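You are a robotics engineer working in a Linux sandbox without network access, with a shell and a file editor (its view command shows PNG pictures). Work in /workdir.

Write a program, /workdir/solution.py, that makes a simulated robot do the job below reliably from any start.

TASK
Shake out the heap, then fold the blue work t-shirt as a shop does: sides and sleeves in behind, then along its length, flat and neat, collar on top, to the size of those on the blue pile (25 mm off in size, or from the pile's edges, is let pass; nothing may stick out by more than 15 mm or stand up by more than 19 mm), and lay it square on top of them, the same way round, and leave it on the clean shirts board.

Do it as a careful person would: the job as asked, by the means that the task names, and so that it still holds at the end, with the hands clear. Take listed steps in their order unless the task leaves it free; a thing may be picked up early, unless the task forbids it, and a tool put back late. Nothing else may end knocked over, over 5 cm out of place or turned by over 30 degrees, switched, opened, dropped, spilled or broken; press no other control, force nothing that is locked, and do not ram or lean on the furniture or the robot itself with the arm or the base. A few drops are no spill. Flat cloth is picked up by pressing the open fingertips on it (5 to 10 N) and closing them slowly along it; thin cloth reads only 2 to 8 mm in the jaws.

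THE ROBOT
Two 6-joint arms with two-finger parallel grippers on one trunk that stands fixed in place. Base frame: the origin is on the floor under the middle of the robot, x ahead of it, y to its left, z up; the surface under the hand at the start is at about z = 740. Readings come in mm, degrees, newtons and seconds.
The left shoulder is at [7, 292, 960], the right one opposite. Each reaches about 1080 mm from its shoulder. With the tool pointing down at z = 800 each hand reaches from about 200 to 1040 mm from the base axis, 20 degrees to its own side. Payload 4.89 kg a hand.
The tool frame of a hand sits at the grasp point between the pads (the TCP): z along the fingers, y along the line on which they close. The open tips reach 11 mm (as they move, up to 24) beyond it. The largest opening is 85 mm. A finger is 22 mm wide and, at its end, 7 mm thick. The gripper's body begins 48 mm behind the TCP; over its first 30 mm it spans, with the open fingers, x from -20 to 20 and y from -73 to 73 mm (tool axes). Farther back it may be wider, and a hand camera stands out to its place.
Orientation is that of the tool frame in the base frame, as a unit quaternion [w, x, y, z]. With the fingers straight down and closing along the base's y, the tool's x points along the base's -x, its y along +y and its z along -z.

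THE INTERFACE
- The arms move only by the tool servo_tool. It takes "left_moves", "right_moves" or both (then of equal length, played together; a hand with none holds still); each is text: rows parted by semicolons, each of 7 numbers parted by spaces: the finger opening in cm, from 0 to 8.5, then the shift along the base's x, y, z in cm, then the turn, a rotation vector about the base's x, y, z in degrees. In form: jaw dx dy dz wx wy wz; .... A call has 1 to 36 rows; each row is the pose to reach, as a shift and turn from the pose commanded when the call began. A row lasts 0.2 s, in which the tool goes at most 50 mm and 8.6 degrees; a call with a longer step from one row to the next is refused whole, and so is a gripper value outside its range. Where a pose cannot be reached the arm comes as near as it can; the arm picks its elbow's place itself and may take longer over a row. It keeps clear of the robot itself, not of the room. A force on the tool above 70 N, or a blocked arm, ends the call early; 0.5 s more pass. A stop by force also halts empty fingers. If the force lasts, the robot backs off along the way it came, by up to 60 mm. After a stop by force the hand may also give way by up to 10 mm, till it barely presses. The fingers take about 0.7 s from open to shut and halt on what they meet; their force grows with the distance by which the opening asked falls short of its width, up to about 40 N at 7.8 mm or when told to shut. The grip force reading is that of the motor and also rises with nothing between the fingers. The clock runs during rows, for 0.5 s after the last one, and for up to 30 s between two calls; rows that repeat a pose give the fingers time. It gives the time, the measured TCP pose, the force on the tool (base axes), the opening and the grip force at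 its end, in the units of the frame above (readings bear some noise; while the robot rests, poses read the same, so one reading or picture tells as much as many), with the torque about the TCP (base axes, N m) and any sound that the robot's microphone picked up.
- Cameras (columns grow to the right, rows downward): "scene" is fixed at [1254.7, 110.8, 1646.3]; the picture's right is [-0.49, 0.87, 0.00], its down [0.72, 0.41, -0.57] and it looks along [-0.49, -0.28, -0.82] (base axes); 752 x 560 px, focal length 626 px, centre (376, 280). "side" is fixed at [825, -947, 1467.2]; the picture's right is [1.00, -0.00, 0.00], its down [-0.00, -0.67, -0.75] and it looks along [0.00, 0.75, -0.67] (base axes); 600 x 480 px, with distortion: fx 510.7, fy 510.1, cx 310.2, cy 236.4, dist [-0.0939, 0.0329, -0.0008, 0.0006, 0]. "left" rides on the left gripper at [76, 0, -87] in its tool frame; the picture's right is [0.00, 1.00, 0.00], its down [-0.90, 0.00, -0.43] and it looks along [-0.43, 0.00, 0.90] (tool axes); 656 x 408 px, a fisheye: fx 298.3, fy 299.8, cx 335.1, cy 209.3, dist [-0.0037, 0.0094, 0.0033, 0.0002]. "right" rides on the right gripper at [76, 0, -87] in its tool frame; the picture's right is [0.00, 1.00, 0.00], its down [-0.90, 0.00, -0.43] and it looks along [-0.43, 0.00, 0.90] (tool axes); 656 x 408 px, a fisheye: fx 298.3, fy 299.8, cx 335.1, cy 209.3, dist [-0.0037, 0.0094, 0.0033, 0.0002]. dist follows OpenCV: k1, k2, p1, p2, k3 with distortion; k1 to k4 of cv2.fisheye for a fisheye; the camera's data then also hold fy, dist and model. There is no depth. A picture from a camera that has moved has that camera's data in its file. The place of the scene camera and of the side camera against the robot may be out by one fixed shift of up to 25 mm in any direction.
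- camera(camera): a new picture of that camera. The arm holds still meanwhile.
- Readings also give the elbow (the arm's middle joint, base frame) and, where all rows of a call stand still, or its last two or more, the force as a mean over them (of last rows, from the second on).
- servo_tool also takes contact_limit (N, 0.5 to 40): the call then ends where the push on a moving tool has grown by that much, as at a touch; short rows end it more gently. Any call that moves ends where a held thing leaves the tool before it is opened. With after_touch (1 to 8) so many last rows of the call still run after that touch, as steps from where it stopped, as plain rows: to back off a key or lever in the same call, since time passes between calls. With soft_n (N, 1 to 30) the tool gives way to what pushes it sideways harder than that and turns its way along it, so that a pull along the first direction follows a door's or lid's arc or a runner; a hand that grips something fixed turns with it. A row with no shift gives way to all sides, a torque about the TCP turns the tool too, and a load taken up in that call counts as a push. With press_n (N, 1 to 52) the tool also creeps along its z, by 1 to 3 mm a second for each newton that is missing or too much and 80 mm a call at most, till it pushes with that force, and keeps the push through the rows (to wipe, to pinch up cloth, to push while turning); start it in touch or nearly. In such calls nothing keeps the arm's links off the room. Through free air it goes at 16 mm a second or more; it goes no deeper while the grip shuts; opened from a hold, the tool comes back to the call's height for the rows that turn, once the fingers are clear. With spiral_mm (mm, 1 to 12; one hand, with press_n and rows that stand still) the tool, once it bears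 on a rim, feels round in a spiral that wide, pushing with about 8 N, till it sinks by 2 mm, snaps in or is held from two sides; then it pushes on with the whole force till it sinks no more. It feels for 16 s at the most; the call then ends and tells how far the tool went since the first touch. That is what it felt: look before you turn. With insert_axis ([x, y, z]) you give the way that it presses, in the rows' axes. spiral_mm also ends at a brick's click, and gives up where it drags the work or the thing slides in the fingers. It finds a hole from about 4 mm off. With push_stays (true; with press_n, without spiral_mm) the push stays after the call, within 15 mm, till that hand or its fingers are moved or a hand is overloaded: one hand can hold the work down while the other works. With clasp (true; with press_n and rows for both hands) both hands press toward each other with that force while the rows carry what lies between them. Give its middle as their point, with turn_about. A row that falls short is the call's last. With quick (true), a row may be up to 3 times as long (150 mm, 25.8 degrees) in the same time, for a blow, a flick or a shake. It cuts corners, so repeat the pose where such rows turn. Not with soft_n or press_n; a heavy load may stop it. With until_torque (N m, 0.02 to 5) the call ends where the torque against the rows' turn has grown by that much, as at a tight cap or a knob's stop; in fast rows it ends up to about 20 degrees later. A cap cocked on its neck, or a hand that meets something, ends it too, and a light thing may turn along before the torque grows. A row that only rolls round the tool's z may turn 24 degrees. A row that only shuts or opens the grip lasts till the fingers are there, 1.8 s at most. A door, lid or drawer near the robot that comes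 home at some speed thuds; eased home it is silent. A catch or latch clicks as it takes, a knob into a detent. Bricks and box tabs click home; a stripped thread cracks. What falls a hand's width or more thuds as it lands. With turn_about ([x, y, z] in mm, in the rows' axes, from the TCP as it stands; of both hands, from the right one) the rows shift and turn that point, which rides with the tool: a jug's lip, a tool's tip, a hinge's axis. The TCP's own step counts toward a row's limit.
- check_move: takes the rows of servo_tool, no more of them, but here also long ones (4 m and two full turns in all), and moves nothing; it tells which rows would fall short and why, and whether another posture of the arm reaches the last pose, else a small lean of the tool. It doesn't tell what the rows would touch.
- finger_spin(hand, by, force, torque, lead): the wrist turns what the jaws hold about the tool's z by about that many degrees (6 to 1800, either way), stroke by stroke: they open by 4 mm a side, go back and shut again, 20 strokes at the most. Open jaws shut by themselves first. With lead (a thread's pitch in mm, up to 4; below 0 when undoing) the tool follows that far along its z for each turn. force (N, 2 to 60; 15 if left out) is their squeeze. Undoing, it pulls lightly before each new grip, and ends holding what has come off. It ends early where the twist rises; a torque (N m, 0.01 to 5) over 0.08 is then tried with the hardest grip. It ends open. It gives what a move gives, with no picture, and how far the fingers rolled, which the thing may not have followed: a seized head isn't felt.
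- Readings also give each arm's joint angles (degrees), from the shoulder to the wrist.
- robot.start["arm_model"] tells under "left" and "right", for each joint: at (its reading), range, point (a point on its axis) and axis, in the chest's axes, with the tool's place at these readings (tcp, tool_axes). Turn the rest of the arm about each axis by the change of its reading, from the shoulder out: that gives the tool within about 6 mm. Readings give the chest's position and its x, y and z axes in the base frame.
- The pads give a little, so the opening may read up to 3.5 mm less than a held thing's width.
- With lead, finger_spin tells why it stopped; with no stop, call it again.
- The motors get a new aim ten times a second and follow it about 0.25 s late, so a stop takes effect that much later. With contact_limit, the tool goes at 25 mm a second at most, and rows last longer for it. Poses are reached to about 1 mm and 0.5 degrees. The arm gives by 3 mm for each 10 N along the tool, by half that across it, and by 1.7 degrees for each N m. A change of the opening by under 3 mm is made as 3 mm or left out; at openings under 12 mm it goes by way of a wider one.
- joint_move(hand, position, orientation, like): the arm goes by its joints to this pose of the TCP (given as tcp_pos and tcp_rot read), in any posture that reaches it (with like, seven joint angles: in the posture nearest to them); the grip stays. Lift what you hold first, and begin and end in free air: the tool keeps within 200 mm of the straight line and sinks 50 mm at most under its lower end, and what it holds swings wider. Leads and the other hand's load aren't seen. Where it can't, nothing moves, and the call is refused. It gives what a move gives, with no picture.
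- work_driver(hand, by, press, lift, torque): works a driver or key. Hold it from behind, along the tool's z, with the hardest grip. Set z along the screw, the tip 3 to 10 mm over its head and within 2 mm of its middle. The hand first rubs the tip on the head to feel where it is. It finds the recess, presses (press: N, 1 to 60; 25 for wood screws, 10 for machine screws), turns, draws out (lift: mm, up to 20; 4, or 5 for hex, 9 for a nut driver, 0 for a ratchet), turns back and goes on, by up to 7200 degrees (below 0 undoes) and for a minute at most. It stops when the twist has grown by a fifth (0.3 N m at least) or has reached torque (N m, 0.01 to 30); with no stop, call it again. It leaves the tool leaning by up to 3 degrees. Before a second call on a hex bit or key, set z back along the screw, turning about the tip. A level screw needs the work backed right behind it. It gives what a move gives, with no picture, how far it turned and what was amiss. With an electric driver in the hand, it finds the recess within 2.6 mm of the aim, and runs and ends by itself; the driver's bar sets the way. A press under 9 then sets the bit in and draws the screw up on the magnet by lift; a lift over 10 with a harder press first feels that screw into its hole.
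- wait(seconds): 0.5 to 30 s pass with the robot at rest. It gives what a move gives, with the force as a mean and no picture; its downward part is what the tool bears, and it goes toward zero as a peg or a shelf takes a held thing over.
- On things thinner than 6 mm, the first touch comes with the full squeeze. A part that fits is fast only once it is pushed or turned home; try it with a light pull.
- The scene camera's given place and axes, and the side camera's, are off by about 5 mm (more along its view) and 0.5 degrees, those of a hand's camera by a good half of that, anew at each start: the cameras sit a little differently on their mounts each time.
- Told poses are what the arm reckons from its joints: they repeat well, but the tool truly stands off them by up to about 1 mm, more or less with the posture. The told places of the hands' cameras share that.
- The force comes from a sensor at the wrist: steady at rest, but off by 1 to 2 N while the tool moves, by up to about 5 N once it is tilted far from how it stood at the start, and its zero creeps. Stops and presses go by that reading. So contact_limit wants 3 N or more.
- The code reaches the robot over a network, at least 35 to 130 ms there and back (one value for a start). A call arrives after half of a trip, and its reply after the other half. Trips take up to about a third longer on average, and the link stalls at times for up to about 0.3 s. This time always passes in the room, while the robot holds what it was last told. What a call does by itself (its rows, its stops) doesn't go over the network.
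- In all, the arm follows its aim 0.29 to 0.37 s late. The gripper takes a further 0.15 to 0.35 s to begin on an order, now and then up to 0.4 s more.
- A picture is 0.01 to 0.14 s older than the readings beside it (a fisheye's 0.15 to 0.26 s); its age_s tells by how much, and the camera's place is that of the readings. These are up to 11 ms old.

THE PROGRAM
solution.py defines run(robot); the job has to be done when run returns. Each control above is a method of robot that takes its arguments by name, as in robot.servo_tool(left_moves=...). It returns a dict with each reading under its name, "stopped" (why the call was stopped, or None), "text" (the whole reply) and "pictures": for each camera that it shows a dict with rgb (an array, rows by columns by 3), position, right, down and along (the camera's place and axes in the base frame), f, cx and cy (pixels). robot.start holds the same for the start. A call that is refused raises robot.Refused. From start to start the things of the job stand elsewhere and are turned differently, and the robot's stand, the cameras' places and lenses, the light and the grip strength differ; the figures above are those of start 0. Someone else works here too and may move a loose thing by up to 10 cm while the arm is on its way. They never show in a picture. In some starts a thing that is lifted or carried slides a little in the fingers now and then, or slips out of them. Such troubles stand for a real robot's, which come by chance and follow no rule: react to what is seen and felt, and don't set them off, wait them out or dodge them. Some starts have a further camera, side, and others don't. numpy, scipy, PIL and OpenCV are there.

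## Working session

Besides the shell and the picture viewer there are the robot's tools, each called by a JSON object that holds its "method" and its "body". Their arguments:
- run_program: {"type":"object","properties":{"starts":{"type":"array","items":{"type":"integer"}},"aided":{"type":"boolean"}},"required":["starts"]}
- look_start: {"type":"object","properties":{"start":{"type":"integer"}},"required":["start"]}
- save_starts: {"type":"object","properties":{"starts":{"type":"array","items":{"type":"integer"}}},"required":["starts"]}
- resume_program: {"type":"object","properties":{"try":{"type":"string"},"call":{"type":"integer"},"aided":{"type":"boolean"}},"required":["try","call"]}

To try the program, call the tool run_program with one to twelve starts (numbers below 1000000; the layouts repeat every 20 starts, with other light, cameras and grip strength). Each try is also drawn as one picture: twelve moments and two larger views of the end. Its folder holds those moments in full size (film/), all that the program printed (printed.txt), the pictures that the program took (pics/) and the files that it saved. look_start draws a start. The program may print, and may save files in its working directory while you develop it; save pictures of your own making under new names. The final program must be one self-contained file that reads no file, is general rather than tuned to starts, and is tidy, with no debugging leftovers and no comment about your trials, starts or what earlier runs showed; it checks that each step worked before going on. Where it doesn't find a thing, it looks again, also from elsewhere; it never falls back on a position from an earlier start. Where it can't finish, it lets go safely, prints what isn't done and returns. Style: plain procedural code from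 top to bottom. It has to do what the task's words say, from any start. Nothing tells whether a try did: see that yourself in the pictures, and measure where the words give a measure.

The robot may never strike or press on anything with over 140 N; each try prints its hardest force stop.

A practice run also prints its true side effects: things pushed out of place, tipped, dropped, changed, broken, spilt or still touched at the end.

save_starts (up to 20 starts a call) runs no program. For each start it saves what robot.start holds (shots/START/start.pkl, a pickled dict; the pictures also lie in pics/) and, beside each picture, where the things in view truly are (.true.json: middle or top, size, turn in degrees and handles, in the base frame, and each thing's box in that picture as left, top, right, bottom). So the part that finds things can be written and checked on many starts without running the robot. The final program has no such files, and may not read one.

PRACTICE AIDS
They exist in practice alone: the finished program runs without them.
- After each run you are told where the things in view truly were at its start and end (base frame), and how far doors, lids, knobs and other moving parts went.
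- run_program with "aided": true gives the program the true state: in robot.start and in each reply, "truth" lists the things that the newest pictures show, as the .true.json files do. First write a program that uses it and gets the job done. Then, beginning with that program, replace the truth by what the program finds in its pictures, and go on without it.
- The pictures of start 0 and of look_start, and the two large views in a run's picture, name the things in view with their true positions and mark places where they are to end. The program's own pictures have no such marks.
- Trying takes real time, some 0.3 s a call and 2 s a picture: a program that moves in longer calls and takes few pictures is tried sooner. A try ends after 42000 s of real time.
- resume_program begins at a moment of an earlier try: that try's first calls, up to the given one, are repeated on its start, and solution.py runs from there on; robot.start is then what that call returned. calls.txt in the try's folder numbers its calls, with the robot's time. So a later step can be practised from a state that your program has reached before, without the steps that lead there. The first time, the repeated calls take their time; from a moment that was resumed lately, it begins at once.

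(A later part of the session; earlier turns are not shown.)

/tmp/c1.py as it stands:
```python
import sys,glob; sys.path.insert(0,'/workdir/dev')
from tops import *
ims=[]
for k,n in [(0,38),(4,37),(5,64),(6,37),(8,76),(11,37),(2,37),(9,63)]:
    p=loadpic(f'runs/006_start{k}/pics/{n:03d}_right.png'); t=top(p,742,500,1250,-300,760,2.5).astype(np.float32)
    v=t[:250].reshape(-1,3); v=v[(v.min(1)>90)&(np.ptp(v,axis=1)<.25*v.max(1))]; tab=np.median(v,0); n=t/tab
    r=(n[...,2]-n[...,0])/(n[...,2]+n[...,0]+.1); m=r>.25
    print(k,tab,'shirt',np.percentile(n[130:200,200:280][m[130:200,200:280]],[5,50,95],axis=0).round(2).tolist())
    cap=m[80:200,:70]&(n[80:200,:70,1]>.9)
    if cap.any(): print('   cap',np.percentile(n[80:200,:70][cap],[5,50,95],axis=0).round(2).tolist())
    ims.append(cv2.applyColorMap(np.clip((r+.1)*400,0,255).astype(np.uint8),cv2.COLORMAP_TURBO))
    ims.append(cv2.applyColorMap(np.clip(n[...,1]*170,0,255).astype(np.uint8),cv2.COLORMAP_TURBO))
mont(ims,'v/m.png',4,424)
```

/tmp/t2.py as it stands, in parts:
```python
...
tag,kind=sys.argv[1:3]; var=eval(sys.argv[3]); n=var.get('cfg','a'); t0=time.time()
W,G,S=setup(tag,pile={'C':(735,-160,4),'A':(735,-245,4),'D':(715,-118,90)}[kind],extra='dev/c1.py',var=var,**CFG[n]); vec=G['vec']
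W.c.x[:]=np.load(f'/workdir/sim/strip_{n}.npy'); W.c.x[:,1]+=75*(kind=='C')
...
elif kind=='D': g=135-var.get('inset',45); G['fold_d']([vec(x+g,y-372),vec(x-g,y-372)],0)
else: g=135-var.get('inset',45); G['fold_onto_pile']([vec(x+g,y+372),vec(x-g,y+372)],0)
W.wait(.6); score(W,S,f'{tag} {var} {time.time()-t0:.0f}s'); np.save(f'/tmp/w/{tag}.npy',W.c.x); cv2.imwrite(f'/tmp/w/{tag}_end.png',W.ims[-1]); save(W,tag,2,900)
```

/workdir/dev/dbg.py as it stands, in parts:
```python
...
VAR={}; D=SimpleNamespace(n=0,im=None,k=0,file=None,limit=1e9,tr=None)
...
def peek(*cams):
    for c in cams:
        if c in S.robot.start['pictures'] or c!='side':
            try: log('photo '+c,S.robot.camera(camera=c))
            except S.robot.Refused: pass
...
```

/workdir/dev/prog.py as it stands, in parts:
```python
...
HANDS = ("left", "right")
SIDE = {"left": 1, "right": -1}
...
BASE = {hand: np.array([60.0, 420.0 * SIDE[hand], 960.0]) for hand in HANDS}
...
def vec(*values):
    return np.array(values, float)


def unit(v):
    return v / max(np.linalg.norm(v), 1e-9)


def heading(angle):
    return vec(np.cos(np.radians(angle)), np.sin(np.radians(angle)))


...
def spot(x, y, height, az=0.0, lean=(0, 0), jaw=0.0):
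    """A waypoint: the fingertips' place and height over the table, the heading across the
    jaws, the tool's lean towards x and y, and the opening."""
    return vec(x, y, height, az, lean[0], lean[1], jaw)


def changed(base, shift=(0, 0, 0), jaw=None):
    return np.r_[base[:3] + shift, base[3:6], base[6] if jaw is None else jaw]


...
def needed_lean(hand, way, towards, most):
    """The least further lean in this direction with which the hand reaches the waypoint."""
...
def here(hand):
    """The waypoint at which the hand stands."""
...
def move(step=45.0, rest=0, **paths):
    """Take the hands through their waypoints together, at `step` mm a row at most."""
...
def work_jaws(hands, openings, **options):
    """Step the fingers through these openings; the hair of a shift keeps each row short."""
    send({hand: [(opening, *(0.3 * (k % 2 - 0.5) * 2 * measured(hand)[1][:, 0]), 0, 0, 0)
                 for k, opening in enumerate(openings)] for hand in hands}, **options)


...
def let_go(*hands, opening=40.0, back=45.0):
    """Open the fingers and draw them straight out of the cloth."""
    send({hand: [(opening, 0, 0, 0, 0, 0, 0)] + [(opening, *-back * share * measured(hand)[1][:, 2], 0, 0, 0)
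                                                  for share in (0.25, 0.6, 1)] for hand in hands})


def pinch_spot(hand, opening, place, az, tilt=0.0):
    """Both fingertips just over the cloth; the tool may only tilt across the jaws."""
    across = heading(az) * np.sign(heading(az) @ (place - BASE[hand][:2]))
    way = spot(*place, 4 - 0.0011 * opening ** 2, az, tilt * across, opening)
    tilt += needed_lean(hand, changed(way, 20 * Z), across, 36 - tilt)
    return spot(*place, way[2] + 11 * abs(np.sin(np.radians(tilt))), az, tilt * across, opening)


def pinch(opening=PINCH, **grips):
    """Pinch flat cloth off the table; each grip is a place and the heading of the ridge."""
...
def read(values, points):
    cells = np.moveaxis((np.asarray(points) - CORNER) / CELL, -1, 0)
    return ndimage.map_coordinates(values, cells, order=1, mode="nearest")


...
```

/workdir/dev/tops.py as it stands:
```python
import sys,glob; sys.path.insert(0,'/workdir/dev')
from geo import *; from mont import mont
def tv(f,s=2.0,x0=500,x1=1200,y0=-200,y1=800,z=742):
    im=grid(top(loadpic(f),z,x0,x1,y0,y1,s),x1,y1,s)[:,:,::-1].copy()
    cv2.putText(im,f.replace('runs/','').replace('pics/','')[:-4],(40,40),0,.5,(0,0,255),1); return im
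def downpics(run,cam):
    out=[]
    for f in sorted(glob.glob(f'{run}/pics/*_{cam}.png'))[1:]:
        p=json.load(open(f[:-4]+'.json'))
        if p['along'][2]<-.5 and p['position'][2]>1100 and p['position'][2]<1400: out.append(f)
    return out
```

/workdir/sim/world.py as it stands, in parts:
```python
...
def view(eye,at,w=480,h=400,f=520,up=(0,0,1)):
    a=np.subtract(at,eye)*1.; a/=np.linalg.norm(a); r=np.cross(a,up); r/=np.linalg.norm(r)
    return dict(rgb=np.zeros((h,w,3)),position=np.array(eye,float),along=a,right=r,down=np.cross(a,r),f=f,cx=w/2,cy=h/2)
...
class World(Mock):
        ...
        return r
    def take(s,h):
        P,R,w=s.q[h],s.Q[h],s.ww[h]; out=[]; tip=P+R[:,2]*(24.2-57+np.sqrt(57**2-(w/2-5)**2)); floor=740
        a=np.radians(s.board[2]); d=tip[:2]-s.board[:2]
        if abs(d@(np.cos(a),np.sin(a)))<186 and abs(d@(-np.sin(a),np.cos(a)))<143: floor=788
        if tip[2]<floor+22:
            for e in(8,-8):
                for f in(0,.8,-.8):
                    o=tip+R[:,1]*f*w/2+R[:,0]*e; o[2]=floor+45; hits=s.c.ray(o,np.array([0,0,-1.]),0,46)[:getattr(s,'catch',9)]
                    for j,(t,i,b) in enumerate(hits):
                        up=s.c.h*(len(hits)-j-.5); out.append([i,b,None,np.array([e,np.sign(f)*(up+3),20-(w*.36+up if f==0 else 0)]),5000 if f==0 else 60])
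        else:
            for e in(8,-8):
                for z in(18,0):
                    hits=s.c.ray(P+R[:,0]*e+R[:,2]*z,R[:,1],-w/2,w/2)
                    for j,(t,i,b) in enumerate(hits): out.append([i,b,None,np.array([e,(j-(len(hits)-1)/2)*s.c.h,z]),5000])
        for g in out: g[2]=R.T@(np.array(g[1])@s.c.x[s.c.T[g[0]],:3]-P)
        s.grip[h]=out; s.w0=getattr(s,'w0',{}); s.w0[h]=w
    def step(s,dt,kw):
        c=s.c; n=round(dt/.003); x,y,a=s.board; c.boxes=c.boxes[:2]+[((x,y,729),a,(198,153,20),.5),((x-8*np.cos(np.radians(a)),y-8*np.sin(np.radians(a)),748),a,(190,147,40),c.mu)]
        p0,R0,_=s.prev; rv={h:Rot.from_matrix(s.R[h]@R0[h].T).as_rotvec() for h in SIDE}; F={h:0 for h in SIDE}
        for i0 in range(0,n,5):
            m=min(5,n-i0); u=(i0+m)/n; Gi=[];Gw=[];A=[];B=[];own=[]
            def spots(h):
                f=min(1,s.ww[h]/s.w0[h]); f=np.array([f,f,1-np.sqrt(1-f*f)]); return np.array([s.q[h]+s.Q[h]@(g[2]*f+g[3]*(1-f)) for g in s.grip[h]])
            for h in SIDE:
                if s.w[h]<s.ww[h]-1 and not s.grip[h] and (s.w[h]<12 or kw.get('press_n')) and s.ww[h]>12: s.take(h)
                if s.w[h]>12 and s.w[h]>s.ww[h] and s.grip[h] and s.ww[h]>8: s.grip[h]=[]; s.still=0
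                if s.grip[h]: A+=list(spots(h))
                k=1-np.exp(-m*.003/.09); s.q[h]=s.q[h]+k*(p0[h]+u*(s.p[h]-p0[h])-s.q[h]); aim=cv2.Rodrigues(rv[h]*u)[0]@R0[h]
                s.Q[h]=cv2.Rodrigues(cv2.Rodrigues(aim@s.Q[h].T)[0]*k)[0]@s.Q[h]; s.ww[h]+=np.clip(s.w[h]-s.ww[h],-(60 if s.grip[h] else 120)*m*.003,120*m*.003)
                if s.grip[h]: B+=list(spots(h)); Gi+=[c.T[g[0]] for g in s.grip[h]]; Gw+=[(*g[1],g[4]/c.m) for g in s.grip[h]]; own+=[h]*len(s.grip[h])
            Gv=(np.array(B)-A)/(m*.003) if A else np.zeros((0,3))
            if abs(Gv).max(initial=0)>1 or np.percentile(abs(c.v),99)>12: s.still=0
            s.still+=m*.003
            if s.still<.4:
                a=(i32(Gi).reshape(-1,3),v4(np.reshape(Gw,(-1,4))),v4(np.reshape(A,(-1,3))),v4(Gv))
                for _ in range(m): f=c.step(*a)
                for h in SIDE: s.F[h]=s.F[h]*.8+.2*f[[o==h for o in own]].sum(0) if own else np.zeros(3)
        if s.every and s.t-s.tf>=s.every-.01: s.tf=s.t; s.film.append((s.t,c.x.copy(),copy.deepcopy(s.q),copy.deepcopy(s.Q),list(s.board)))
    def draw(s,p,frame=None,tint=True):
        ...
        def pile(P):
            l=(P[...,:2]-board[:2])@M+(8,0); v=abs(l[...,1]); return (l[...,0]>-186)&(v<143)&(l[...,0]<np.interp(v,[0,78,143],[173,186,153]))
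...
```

```bash
cd /workdir; python3 - <<'EOF'
s=open('sim/world.py').read()
s=s.replace("def take(s,h):","def take(s,h,press=True):").replace("if tip[2]<floor+22:","if press and tip[2]<floor+22:").replace("s.take(h)\n","s.take(h,bool(kw.get('press_n')))\n")
s=s.replace("        s.grip[h]=out;","        if getattr(s,'tell',0): print('take',h,press,sorted({tuple(np.round(np.array(g[1])@s.c.uv[s.c.T[g[0]]],-1).astype(int).tolist()) for g in out}))\n        s.grip[h]=out;")
open('sim/world.py','w').write(s)
EOF
cat > dev/c2.py <<'EOF'

def fold_onto_pile(grips, az):
    """grips are on the strip's edges"""
    length = S.size[0]
    fold = (grips[0] + grips[1]) / 2
    across = unit(grips[0] - grips[1])
    ahead = heading(S.pile.yaw)
    wide = VAR.get('open', 80)
    inset = VAR.get('inset', 55)
    span = np.linalg.norm(grips[0] - grips[1]) - 2 * inset
    toe = {"left": -VAR.get('tl', 8), "right": VAR.get('tr', 20)}
    pinch(wide, left=(grips[0] - 10 * across, az, 0), right=(grips[1] + 10 * across, az, 10))

    def both(*points, jaw=0):
        return {hand: [spot(*(middle + SIDE[hand] * span / 2 * heading(angle)), height, angle,
                            lean * ahead + toe[hand] * heading(angle), jaw)
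                       for middle, height, angle, lean in points] for hand in HANDS}

    up = VAR.get('up', 12)
    move(**{hand: [changed(here(hand), up * Z)] for hand in HANDS})
    peek()
    move(**{hand: [changed(here(hand), jaw=44)] * 2 + [way[0]] for hand, way in both((fold, 15, az, 0), jaw=44).items()})
    peek()
    work_jaws(HANDS, [0] * 5)
    hang = length - wide / 2 + 12

    def on_pile(along, height, lean=0):
        return S.pile.middle + along * ahead, S.top + height, S.pile.yaw + 90, lean

    high = S.top + hang + 40
    start = on_pile(length / 2 + 20, hang + 30)
    lifted = fold - (30, 130)
    move(35, **both((fold, 50, az, 0), (fold - (15, 90), 280, az + 5, 0), (lifted, high, az + 25, 0)))
    peek("scene", "side")  # DBG
    move(35, rest=3, **both(*((lifted + share * (start[0] - lifted), high,
                               az + 25 + 1.2 * share * (start[2] - az - 25), 0) for share in (0.25, 0.5, 0.75)), start))
    end = length / 2 - hang
    move(25, **both(on_pile(length / 2 + 20, hang - 5), on_pile(end + 30, 45, 36), on_pile(end, 18, 45)))
    let_go(*HANDS, opening=24, back=36)
    move(**{hand: [changed(here(hand), 70 * Z)] for hand in HANDS})
EOF
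python3 - <<'EOF'
s=open('/tmp/t2.py').read()
s=s.replace("'A':(735,-245,4),","'A':(735,-245,4),'R':(735,-245,4),").replace("extra='dev/c1.py'","extra='dev/c2.py' if kind=='R' else 'dev/c1.py'")
s=s.replace("else: g=135","""elif kind=='R':
    W.tell=1; G['peek']=lambda *c:W.ims.append(np.hstack([W.draw(v)[:,:,::-1] for v in (view((300,y+372,800),(725,y+372,770),f=900,w=560,h=300),view((x,y+372,300),(x,y+372,740),f=500,w=560,h=300,up=(1,0,0)) if 0 else view((x-300,y+772,1100),(x,y+372,740),f=800,w=560,h=300))]))
    G['fold_onto_pile']([vec(x+135,y+372),vec(x-135,y+372)],0)
else: g=135""")
open('/tmp/t2.py','w').write(s)
EOF
r(){ python3 /tmp/t2.py "$@" 2>&1 | grep -v WARN| tail -6; }
(r r1 R "dict(open=80)") & (r r2 R "dict(open=60)"); wait
```

```text
take left True [(120, 350), (120, 380), (120, 410), (140, 380), (140, 410), (150, 350), (160, 350), (160, 380), (160, 410), (180, 350), (180, 380), (180, 410)]
take right True [(-160, 340), (-160, 380), (-160, 410), (-130, 410), (-120, 340), (-120, 380)]
take left False [(80, 380), (80, 390), (100, 380), (100, 410)]
take right False [(-210, 380), (-210, 390), (-200, 370), (-200, 400), (-90, 360), (-90, 410), (-70, 370), (-70, 400)]
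r1 {'open': 80} 63s along -171.0 195.0 across -170.0 211.0 [[172, -164], [200, -158], [192, -146], [170, -142], [122, -140]] top 44 median 9 mean z 793.1
take left True [(120, 350), (120, 380), (120, 400), (140, 350), (140, 380), (140, 400), (160, 350), (160, 380), (160, 400), (180, 350), (180, 380), (180, 400)]
take right True [(-160, 350), (-160, 380), (-160, 400), (-140, 400), (-120, 350), (-120, 380), (-120, 400)]
take left False [(80, 380), (80, 390), (90, 380), (90, 390)]
take right False [(-90, 350), (-90, 370), (-90, 390)]
r2 {'open': 60} 65s along -183.0 193.0 across -207.0 182.0 [[162, -150], [178, -196], [166, -166], [160, -148], [124, -106]] top 35 median 7 mean z 792.2
```

View /workdir/v/r1.png

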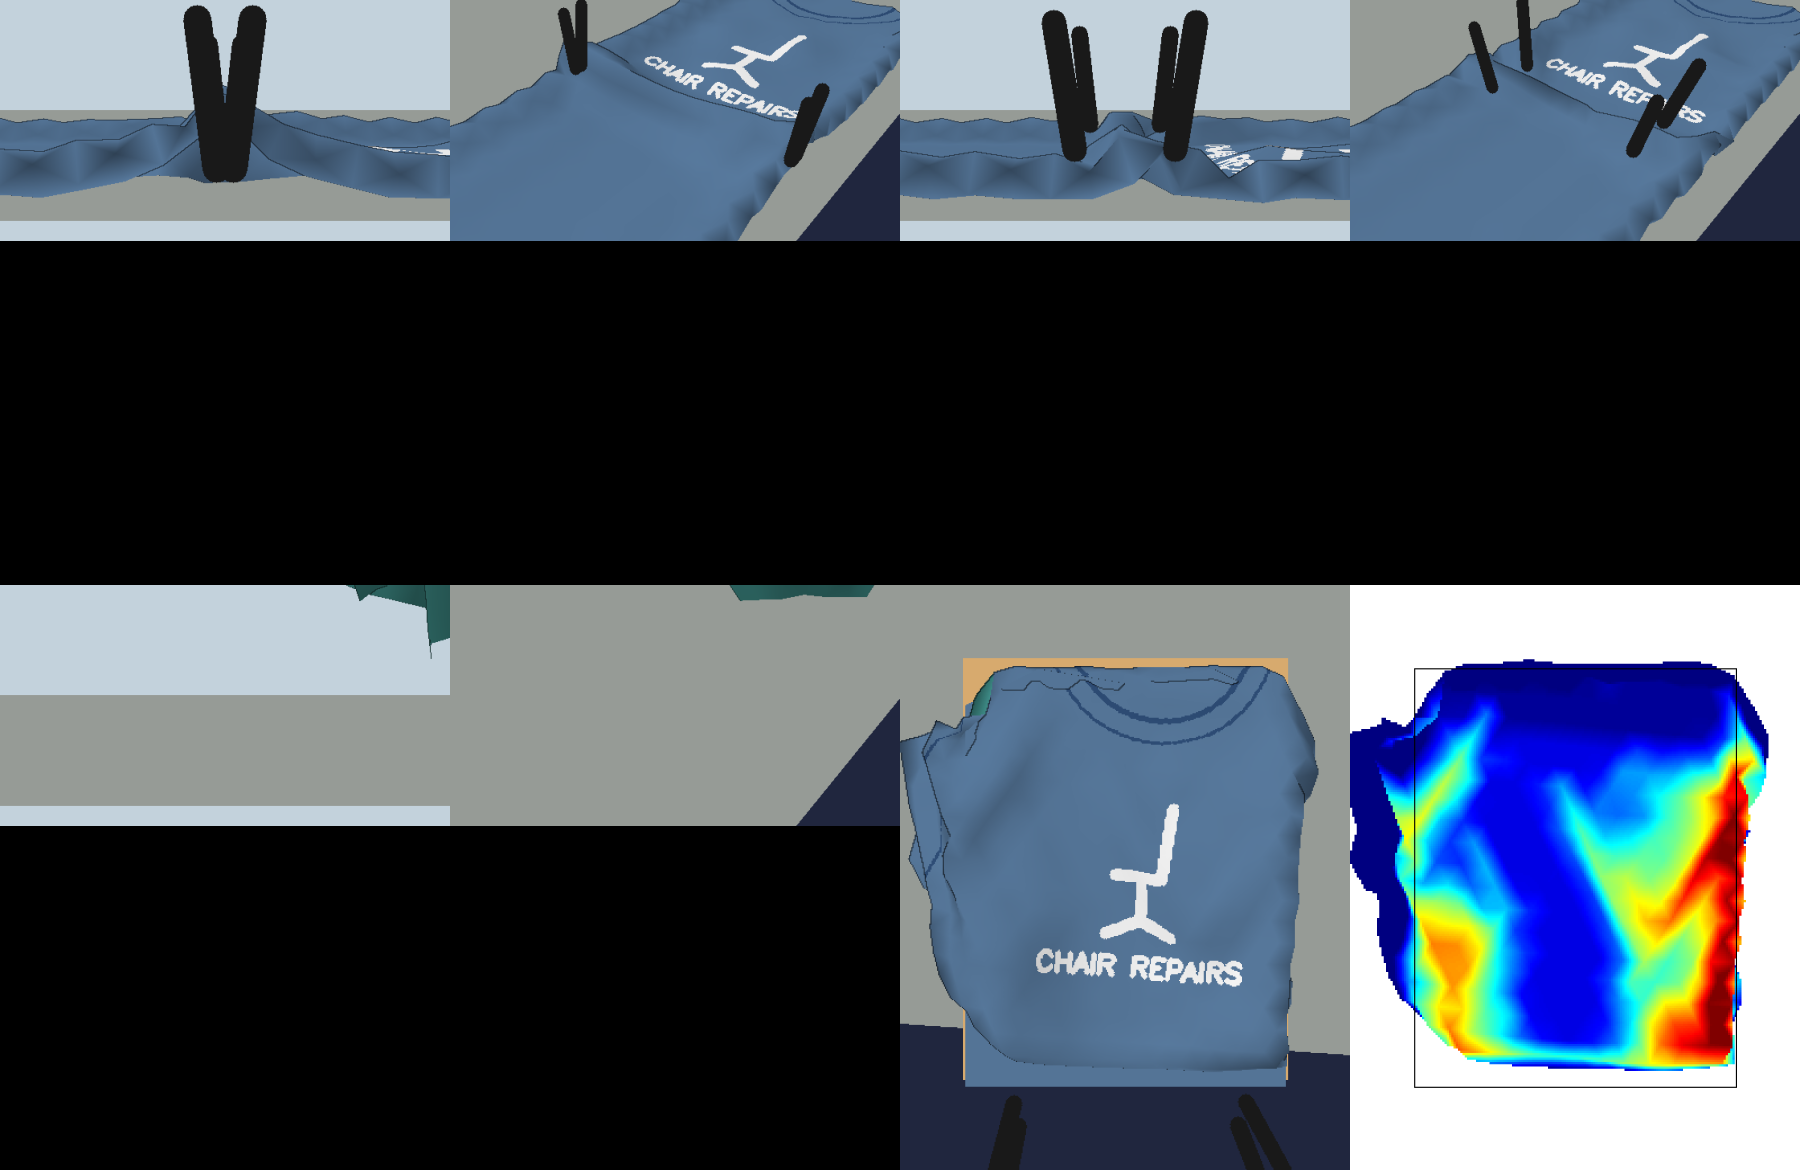

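```bash
cd /workdir; cat > /tmp/k1.py <<'EOF'
import sys; sys.path[:0]=['/workdir/dev']
G={}; exec(open('/workdir/dev/prog.py').read(),G); globals().update(G)
print('R pinch: tilt needed (az 0 / az 20 / az 35)')
for x in (605,620,635,650):
    row=[]
    for y in (320,350,380,400,420):
        t=[]
        for az in (0,20,35):
            try: w=pinch_spot('right',36,vec(x,y),az); t.append(round(np.hypot(*w[4:6])))
            except Setback: t.append(99)
        row.append((y,t))
    print(x,row)
print('L end: lean needed at tip height 70 / 110')
for x in (770,790,810,830,850):
    row=[]
    for y in (-300,-330,-360,-390):
        t=[]
        for h in (70,110):
            w=spot(x,y,h); o=unit(w[:2]-BASE['left'][:2])
            try: t.append(round(needed_lean('left',w,o,70)))
            except Setback: t.append(99)
        row.append((y,t))
    print(x,row)
EOF
python3 /tmp/k1.py; grep -h "edge" runs/011_start*/log.txt | tr '\n' ' '; grep -h -B1 -A1 "hem corner" runs/011_start115/log.txt | cut -c1-200; grep -h "  T " runs/011_start115/log.txt | tail -14
```

```text
R pinch: tilt needed (az 0 / az 20 / az 35)
605 [(320, [3, 2, 2]), (350, [12, 8, 7]), (380, [24, 15, 13]), (400, [99, 21, 18]), (420, [99, 28, 22])]
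620 [(320, [6, 4, 4]), (350, [15, 11, 9]), (380, [28, 18, 15]), (400, [99, 24, 20]), (420, [99, 31, 25])]
635 [(320, [9, 6, 6]), (350, [19, 13, 12]), (380, [33, 21, 18]), (400, [99, 27, 22]), (420, [99, 34, 28])]
650 [(320, [12, 9, 8]), (350, [23, 15, 14]), (380, [99, 23, 20]), (400, [99, 30, 25]), (420, [99, 99, 30])]
L end: lean needed at tip height 70 / 110
770 [(-300, [24, 25]), (-330, [30, 30]), (-360, [37, 37]), (-390, [47, 46])]
790 [(-300, [28, 28]), (-330, [34, 35]), (-360, [42, 42]), (-390, [99, 56])]
810 [(-300, [32, 33]), (-330, [39, 39]), (-360, [50, 49]), (-390, [99, 99])]
830 [(-300, [37, 37]), (-330, [46, 45]), (-360, [99, 99]), (-390, [99, 99])]
850 [(-300, [43, 43]), (-330, [99, 54]), (-360, [99, 99]), (-390, [99, 99])]
      edge 592.5 top 45.12153212583002 clear -165.741403329083       edge 590.0 top 48.11208487009339 clear -123.1870012234437       edge 592.5 top 32.92992533992583 clear -176.35257101549337       edge 590.0 top 38.37095465692185 clear -237.99685752918597       edge 592.5 top 42.03690027343353 clear -248.52125903998177       edge 595.0 top 38.41895113055027 clear -256.198309210749       edge 592.5 top 46.81734813813902 clear -214.5182828198591       edge 585.0 top 47.771608580872815 clear -152.56680586431398       edge 590.0 top 49.923061514198345 clear -142.4248135905257       edge 590.0 top 43.30460667063158 clear -204.71422260419268       edge 592.5 top 44.18498866670467 clear -185.375       edge 585.0 top 48.23969924700682 clear -187.75467691575304       collar [864. -69.  85.] error 1.49
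      hem corner [732. 635.] [732. 637.] hem -12 side -101 from collar 718 flaw 13
 83 [ 6541s t=151.0] spread_face_up>pinch>move {'quick': True} l:[748,612,3,-90,0,0] F[0.0,-0.1,1.2] w36.4 g0 r:[681,14,3,85,0,0] F[-0.9,-0.7,0.4] w36.4 g0
--
      collar [859. -41.  88.] error 1.7
      hem corner [662. 658.] [660. 659.] hem -6 side -93 from collar 727 flaw 18
      g span 626
         T [[584,600,948],[601,583,1340],[571,54,1194],[620,91,793],[588,-55,1132]] 0.14 1375.0
         T [[724,636,742],[1067,586,749],[913,60,748],[574,113,679],[864,-51,742]] 0.79 780.0
         T [[724,636,742],[1067,586,749],[913,60,748],[574,113,679],[864,-51,742]] 0.79 780.0
         T [[575,647,1322],[595,629,886],[610,94,783],[563,87,1175],[591,-28,1141]] 0.11 1343.0
         T [[575,647,1322],[595,629,886],[610,93,783],[563,87,1175],[591,-29,1141]] 0.11 1343.0
         T [[1052,641,748],[656,659,744],[581,123,663],[900,100,747],[864,-23,742]] 0.85 764.0
         T [[1052,641,748],[656,659,744],[581,123,663],[900,100,747],[864,-23,742]] 0.85 764.0
         T [[705,640,907],[688,628,1181],[667,78,1059],[734,106,786],[689,-30,1133]] 0.12 1279.0
         T [[706,640,907],[688,629,1181],[667,78,1059],[733,106,786],[689,-30,1133]] 0.12 1279.0
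         T [[846,635,742],[706,634,743],[818,80,749],[728,113,741],[763,-30,742]] 0.52 766.0
         T [[846,635,742],[706,634,743],[818,80,749],[728,113,741],[763,-30,742]] 0.52 766.0
         T [[846,635,742],[706,634,743],[818,80,749],[728,113,741],[763,-30,742]] 0.52 766.0
         T [[846,635,742],[706,634,743],[818,80,749],[728,113,741],[763,-30,742]] 0.52 766.0
         T [[846,635,742],[706,634,743],[818,80,749],[728,113,741],[763,-30,742]] 0.52 766.0
```

```bash
cd /workdir; ls; ls dev sim runs; sed -n 1,330p dev/prog.py
```

```text
dev
pics
runs
shots
sim
solution.py
start0
v
dev:
c1.py
c2.py
dbg.py
e1.py
e2.py
e3.py
e4.py
geo.py
kin.py
lib0.py
lib1.py
mk.sh
mock.py
mont.py
prog.py
rm.py
tops.py
x7.py
x8.py

runs:
002_start0
003_start1
003_start2
003_start3
003_start4
004_start2
004_start5
005_start8
006_start0
006_start1
006_start10
006_start11
006_start2
006_start3
006_start4
006_start5
006_start6
006_start7
006_start8
006_start9
007_start100
007_start103
007_start104
007_start109
007_start112
007_start113
007_start114
007_start115
007_start116
007_start117
007_start118
007_start119
008_start100
008_start109
008_start112
008_start114
009_start100
009_start109
009_start112
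009_start114
009_start120
009_start129
009_start132
009_start134
010_start109
010_start113
010_start132
011_start100
011_start103
011_start104
011_start109
011_start112
011_start113
011_start114
011_start115
011_start116
011_start117
011_start118
011_start119

sim:
cfg.py
cloth.py
fin.py
heap1_0.npy
heap1_1.npy
heap1_2.npy
heap1_3.npy
jit.py
part.py
strip1_0.1.npy
strip1_0.3.npy
strip1_0.8.npy
strip2_0.3.npy
strip_a.npy
strip_b.npy
strip_c.npy
strip_d.npy
strip_e.npy
whole.py
world.py
x.py
"""Shake out a heaped t-shirt, fold it as a shop does and lay it on the folded pile.

Lengths are in mm and angles in degrees, all in the base frame.
"""
from types import SimpleNamespace

import cv2
import numpy as np
from scipy import ndimage
from scipy.optimize import least_squares
from scipy.spatial.transform import Rotation

HANDS = ("left", "right")
SIDE = {"left": 1, "right": -1}
OTHER = {"left": "right", "right": "left"}
X, Y, Z = np.eye(3)
TABLE = 740.0

# The arms: first joint, reach of upper arm and forearm, fingertips beyond the TCP.
BASE = {hand: np.array([60.0, 420.0 * SIDE[hand], 960.0]) for hand in HANDS}
REACH = 805.0
TIP = 24.0
DOWN = np.diag([-1.0, 1.0, -1.0])

# The cut of the shirt, as (across from its middle, down from the collar).
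OUTLINE = np.array([(0, 13), (25, 11.5), (45, 8), (60, 4), (75, -5), (90, 8), (110, 18), (210, 62)])
NECK, HALF_HEM, SHIRT_LENGTH = 150.0, 237.0, 688.0
BOARD_RIM = 7.0
COLLAR_TIPS = 14.0     # too thin to show in a folded shirt's outline

# Pictures are redrawn as maps of the table with this grid.
CELL = 2.5
CORNER = np.array([480.0, -760.0])
GRID = (CORNER + CELL * np.moveaxis(np.mgrid[:308, :608], 0, -1)).astype(np.float32)

PINCH = 36.0      # opening from which flat cloth is pinched; half of it ends up in the jaws

S = SimpleNamespace()   # the robot, its last reply and what has been measured so far


class Setback(Exception):
    """A step did not work out."""


# ---------------------------------------------------------------- geometry

def vec(*values):
    return np.array(values, float)


def unit(v):
    return v / max(np.linalg.norm(v), 1e-9)


def heading(angle):
    return vec(np.cos(np.radians(angle)), np.sin(np.radians(angle)))


def azimuth(v):
    return np.degrees(np.arctan2(v[1], v[0]))


def wrap(angle):
    return (angle + 180) % 360 - 180


def left_of(v):
    return vec(-v[1], v[0])


def turn(x, y, z):
    return cv2.Rodrigues(np.radians(vec(x, y, z)))[0]


# ---------------------------------------------------------------- arms

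def spot(x, y, height, az=0.0, lean=(0, 0), jaw=0.0):
    """A waypoint: the fingertips' place and height over the table, the heading across the
    jaws, the tool's lean towards x and y, and the opening."""
    return vec(x, y, height, az, lean[0], lean[1], jaw)


def changed(base, shift=(0, 0, 0), jaw=None):
    return np.r_[base[:3] + shift, base[3:6], base[6] if jaw is None else jaw]


def stretch(hand, tcp, axes):
    """How far upper arm and forearm have to reach for this tool pose."""
    z = axes[:, 2]
    wrist = tcp - 242 * z - BASE[hand]
    offset = np.degrees(np.arcsin(134 / max(np.hypot(wrist[0], wrist[1]), 135)))
    out = heading(azimuth(wrist) + SIDE[hand] * offset)
    wrist = wrist - 100 * unit(vec(-z[2] * out[0], -z[2] * out[1], z[:2] @ out))
    return np.hypot(wrist[:2] @ out, wrist[2])


def leaning_pose(way, lean):
    axes = turn(lean[1], -lean[0], 0) @ turn(0, 0, way[3]) @ DOWN
    return way[:3] + TABLE * Z - TIP * axes[:, 2], axes


def needed_lean(hand, way, towards, most):
    """The least further lean in this direction with which the hand reaches the waypoint."""
    def reaches(angle):
        return stretch(hand, *leaning_pose(way, way[4:6] + angle * towards)) < REACH
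    if reaches(0):
        return 0.0
    low, high = 0.0, most
    if not reaches(high):
        raise Setback(f"a place is out of the {hand} hand's reach")
    while high - low > 0.3:
        middle = (low + high) / 2
        low, high = (low, middle) if reaches(middle) else (middle, high)
    return high


def tool_pose(hand, way):
    outward = unit(way[:2] - BASE[hand][:2])
    most = np.interp(way[2], (0, 300, 900), (50, 80, 115)) - way[4:6] @ outward
    return leaning_pose(way, way[4:6] + needed_lean(hand, way, outward, max(most, 0)) * outward)


def measured(hand):
    w, x, y, z = S.last[hand + "_tcp_rot"]
    return vec(*S.last[hand + "_tcp_pos"]), Rotation.from_quat([x, y, z, w]).as_matrix()


def here(hand):
    """The waypoint at which the hand stands."""
    tcp, axes = measured(hand)
    tips = tcp + TIP * axes[:, 2] - TABLE * Z
    lean = np.degrees(np.arccos(np.clip(-axes[2, 2], -1, 1))) * unit(axes[:2, 2])
    az = azimuth(-(turn(-lean[1], lean[0], 0) @ axes)[:, 0])
    outward = azimuth(tips - BASE[hand])
    return spot(*tips, outward + wrap(az - outward), lean, S.jaw[hand])


def send(rows, **options):
    """Play rows of (opening, shift, turn) for one hand or both."""
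    moves = {hand + "_moves": "; ".join(
        " ".join(f"{value:.3f}" for value in (row[0] / 10, *row[1:4] / 10, *row[4:]))
        for row in np.array(rows[hand], float)) for hand in rows}
    S.last = S.robot.servo_tool(**moves, **options)
    for hand in rows:
        S.jaw[hand] = rows[hand][-1][0]
    log(options)  # DBG
    stop = S.last["stopped"] or ""
    if "limit" in stop or "blocked" in stop:
        raise Setback("a hand met something hard")


def sample(paths, step):
    """Tool poses along the hands' paths, a row apart, and the leg that each belongs to."""
    spin = 8.3 if step <= 48 else min(24.0, step / 4)
    poses = {hand: [(*measured(hand), S.jaw[hand])] for hand in paths}
    start = {hand: here(hand) for hand in paths}
    legs = [0]
    for leg in range(max(map(len, paths.values()))):
        goal = {hand: path[min(leg, len(path) - 1)] for hand, path in paths.items()}
        span = max(max(np.linalg.norm((goal[hand] - start[hand])[:3]) / step,
                       np.linalg.norm((goal[hand] - start[hand])[3:6]) / spin) for hand in paths)
        count = max(1, int(np.ceil(span)))
        for share in np.arange(1, count + 1) / count:
            aim = {hand: tool_pose(hand, start[hand] + share * (goal[hand] - start[hand]))
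                   for hand in paths}
            jump = {hand: (aim[hand][0] - poses[hand][-1][0], np.degrees(
                cv2.Rodrigues(aim[hand][1] @ poses[hand][-1][1].T)[0].ravel())) for hand in paths}
            parts = max(1, *(int(np.ceil(max(np.linalg.norm(shift) / (49 if step <= 48 else 140),
                                             np.linalg.norm(angle) / (8.5 if step <= 48 else 25))))
                             for shift, angle in jump.values()))
            for hand, (shift, angle) in jump.items():
                tcp, axes, _ = poses[hand][-1]
                poses[hand] += [(tcp + shift * k / parts, turn(*angle * k / parts) @ axes,
                                 goal[hand][6]) for k in range(1, parts + 1)]
            legs += [leg] * parts
        start = goal
    return poses, legs


def move(step=45.0, rest=0, **paths):
    """Take the hands through their waypoints together, at `step` mm a row at most."""
    for _ in range(5):
        poses, legs = sample(paths, step)
        whole = len(legs) <= 37
        rows = {}
        for hand, ((tcp0, axes0, _), *ahead) in poses.items():
            ahead = (ahead + ahead[-1:] * rest)[:36]
            turns = Rotation.from_matrix([axes @ axes0.T for _, axes, _ in ahead])
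            rows[hand] = [(jaw, *tcp - tcp0, *angle) for (tcp, _, jaw), angle
                          in zip(ahead, turns.as_rotvec(degrees=True))]
        send(rows, **({"quick": True} if step > 48 else {}))
        off = sum(np.linalg.norm(vec(*(pose[0] for pose in poses[hand])) - measured(hand)[0], axis=1)
                  for hand in paths)
        if whole and off[-1] < 25 and not S.last["stopped"]:
            return
        leg = legs[min(int(off[:37].argmin()) + 1, len(legs) - 1)]
        paths = {hand: path[min(leg, len(path) - 1):] for hand, path in paths.items()}
    raise Setback("an arm did not get to its place")


def work_jaws(hands, openings, **options):
    """Step the fingers through these openings; the hair of a shift keeps each row short."""
    send({hand: [(opening, *(0.3 * (k % 2 - 0.5) * 2 * measured(hand)[1][:, 0]), 0, 0, 0)
                 for k, opening in enumerate(openings)] for hand in hands}, **options)


def holds(hand):
    return S.jaw[hand] == 0 and S.last[hand + "_width"] > 0.8


def check_hold(*hands):
    for hand in hands:
        if not holds(hand):
            raise Setback(f"the {hand} hand lost the cloth")


def shake(hands, depth):
    send({hand: [(0, 0, 0, -depth * low, 0, 0, 0) for low in (1, 0, 1, 0, 0, 0)] for hand in hands},
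         quick=True)
    check_hold(*hands)


def let_go(*hands, opening=40.0, back=45.0):
    """Open the fingers and draw them straight out of the cloth."""
    send({hand: [(opening, 0, 0, 0, 0, 0, 0)] + [(opening, *-back * share * measured(hand)[1][:, 2], 0, 0, 0)
                                                  for share in (0.25, 0.6, 1)] for hand in hands})


def pinch_spot(hand, opening, place, az, tilt=0.0):
    """Both fingertips just over the cloth; the tool may only tilt across the jaws."""
    across = heading(az) * np.sign(heading(az) @ (place - BASE[hand][:2]))
    way = spot(*place, 4 - 0.0011 * opening ** 2, az, tilt * across, opening)
    tilt += needed_lean(hand, changed(way, 20 * Z), across, 36 - tilt)
    return spot(*place, way[2] + 11 * abs(np.sin(np.radians(tilt))), az, tilt * across, opening)


def pinch(opening=PINCH, **grips):
    """Pinch flat cloth off the table; each grip is a place and the heading of the ridge."""
    down = {hand: pinch_spot(hand, opening, *grip) for hand, grip in grips.items()}
    move(70, **{hand: [changed(way, up * Z) for up in (80, 30, 8, 0)] for hand, way in down.items()})
    for _ in range(2):
        work_jaws(down, [opening] * 3 + list(np.linspace(opening, 0, 7)[1:]) + [0] * 4, press_n=7)
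        down = {hand: way for hand, way in down.items() if not holds(hand)}
        if not down:
            return
        move(**{hand: [changed(way, 15 * Z, jaw=0), changed(way, 16 * Z), changed(way, 17 * Z),
                       changed(way, 18 * Z), way] for hand, way in down.items()})
    raise Setback("the fingers did not catch the cloth")


# ---------------------------------------------------------------- seeing

def redraw(picture, points):
    """The colours that a hand camera's picture has at these points of the room."""
    frame = np.array([picture["right"], picture["down"], picture["along"]], np.float32)
    x, y, z = np.moveaxis((np.float32(points) - np.float32(picture["position"])) @ frame.T, -1, 0)
    radius = np.hypot(x, y) + 1e-6
    angle = np.arctan2(radius, z)
    scale = angle * np.polyval(np.float32([*picture["dist"][::-1], 1]), angle * angle) / radius
    columns, rows = picture["cx"] + picture["f"] * x * scale, picture["cy"] + picture["fy"] * y * scale
    return np.float32(cv2.remap(np.ascontiguousarray(picture["rgb"]), np.float32(columns),
                                np.float32(rows), cv2.INTER_LINEAR))


def relative(rgb):
    """Colours taken relative to the plain table or wall behind things."""
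    some = rgb[::4, ::4].reshape(-1, 3)
    some = some[(some.min(axis=1) > 70) & (np.ptp(some, axis=1) < 0.25 * some.max(axis=1))]
    if len(some) < 100:
        raise Setback("a camera's view is blocked")
    return rgb / np.median(some, axis=0)


def colours(picture, height=0.0):
    """A picture as a map of the level plane at this height over the table."""
    return relative(redraw(picture, np.dstack([GRID, np.full(GRID.shape[:2], TABLE + height, np.float32)])))


def photo(hand):
    reply = S.robot.camera(camera=hand)
    log("photo " + hand, reply)  # DBG
    return {**reply["pictures"][hand], "position": vec(*reply["pictures"][hand]["position"])}


def blueness(tone):
    return (tone[..., 2] - tone[..., 0]) / (tone[..., 2] + tone[..., 0] + 0.1)


def cloth_in(tone):
    """Where the blue cloth is; the arms' light blue caps are brighter than it."""
    blue = blueness(tone) > 0.135
    caps = cv2.morphologyEx(np.uint8((blueness(tone) > 0.2) & (tone[..., 1] > 1.05)),
                            cv2.MORPH_OPEN, np.ones((5, 5), np.uint8))
    return blue & (cv2.dilate(caps, np.ones((15, 15), np.uint8)) == 0) & (tone[..., 2] > 0.2)


def patches(mask, least=4000.0):
    """The mask's connected patches with their holes filled, largest first."""
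    mask = cv2.morphologyEx(np.uint8(mask), cv2.MORPH_OPEN, np.ones((3, 3), np.uint8))
    rims = cv2.findContours(mask, cv2.RETR_EXTERNAL, cv2.CHAIN_APPROX_NONE)[0]
    rims = sorted((rim for rim in rims if cv2.contourArea(rim) * CELL ** 2 > least),
                  key=cv2.contourArea, reverse=True)
    return [cv2.drawContours(np.zeros_like(mask), [rim], 0, 1, -1) > 0 for rim in rims]


def rim_of(patch):
    rim = max(cv2.findContours(np.uint8(patch), cv2.RETR_EXTERNAL, cv2.CHAIN_APPROX_NONE)[0], key=len)
    return CORNER + CELL * rim[:, 0, ::-1]


def depth_map(patch):
    """How far inside the patch each cell lies; below zero outside."""
    inside, outside = (cv2.distanceTransform(np.uint8(part), cv2.DIST_L2, 5) for part in (patch, ~patch))
    return CELL * np.where(patch, inside - 0.5, 0.5 - outside)


def read(values, points):
    cells = np.moveaxis((np.asarray(points) - CORNER) / CELL, -1, 0)
    return ndimage.map_coordinates(values, cells, order=1, mode="nearest")


def over_table(y):
    """A waypoint from which a hand's camera overlooks the table at y."""
    return spot(S.edge + 20, y, 440, 0, (20, 0), 85)


def see_shirt(**views):
    """Go to the hands' lookouts and return the shirt's patch and the colour map."""
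    move(75, rest=2, **{hand: [over_table(y)] for hand, y in views.items()})
    for _ in range(2):
```

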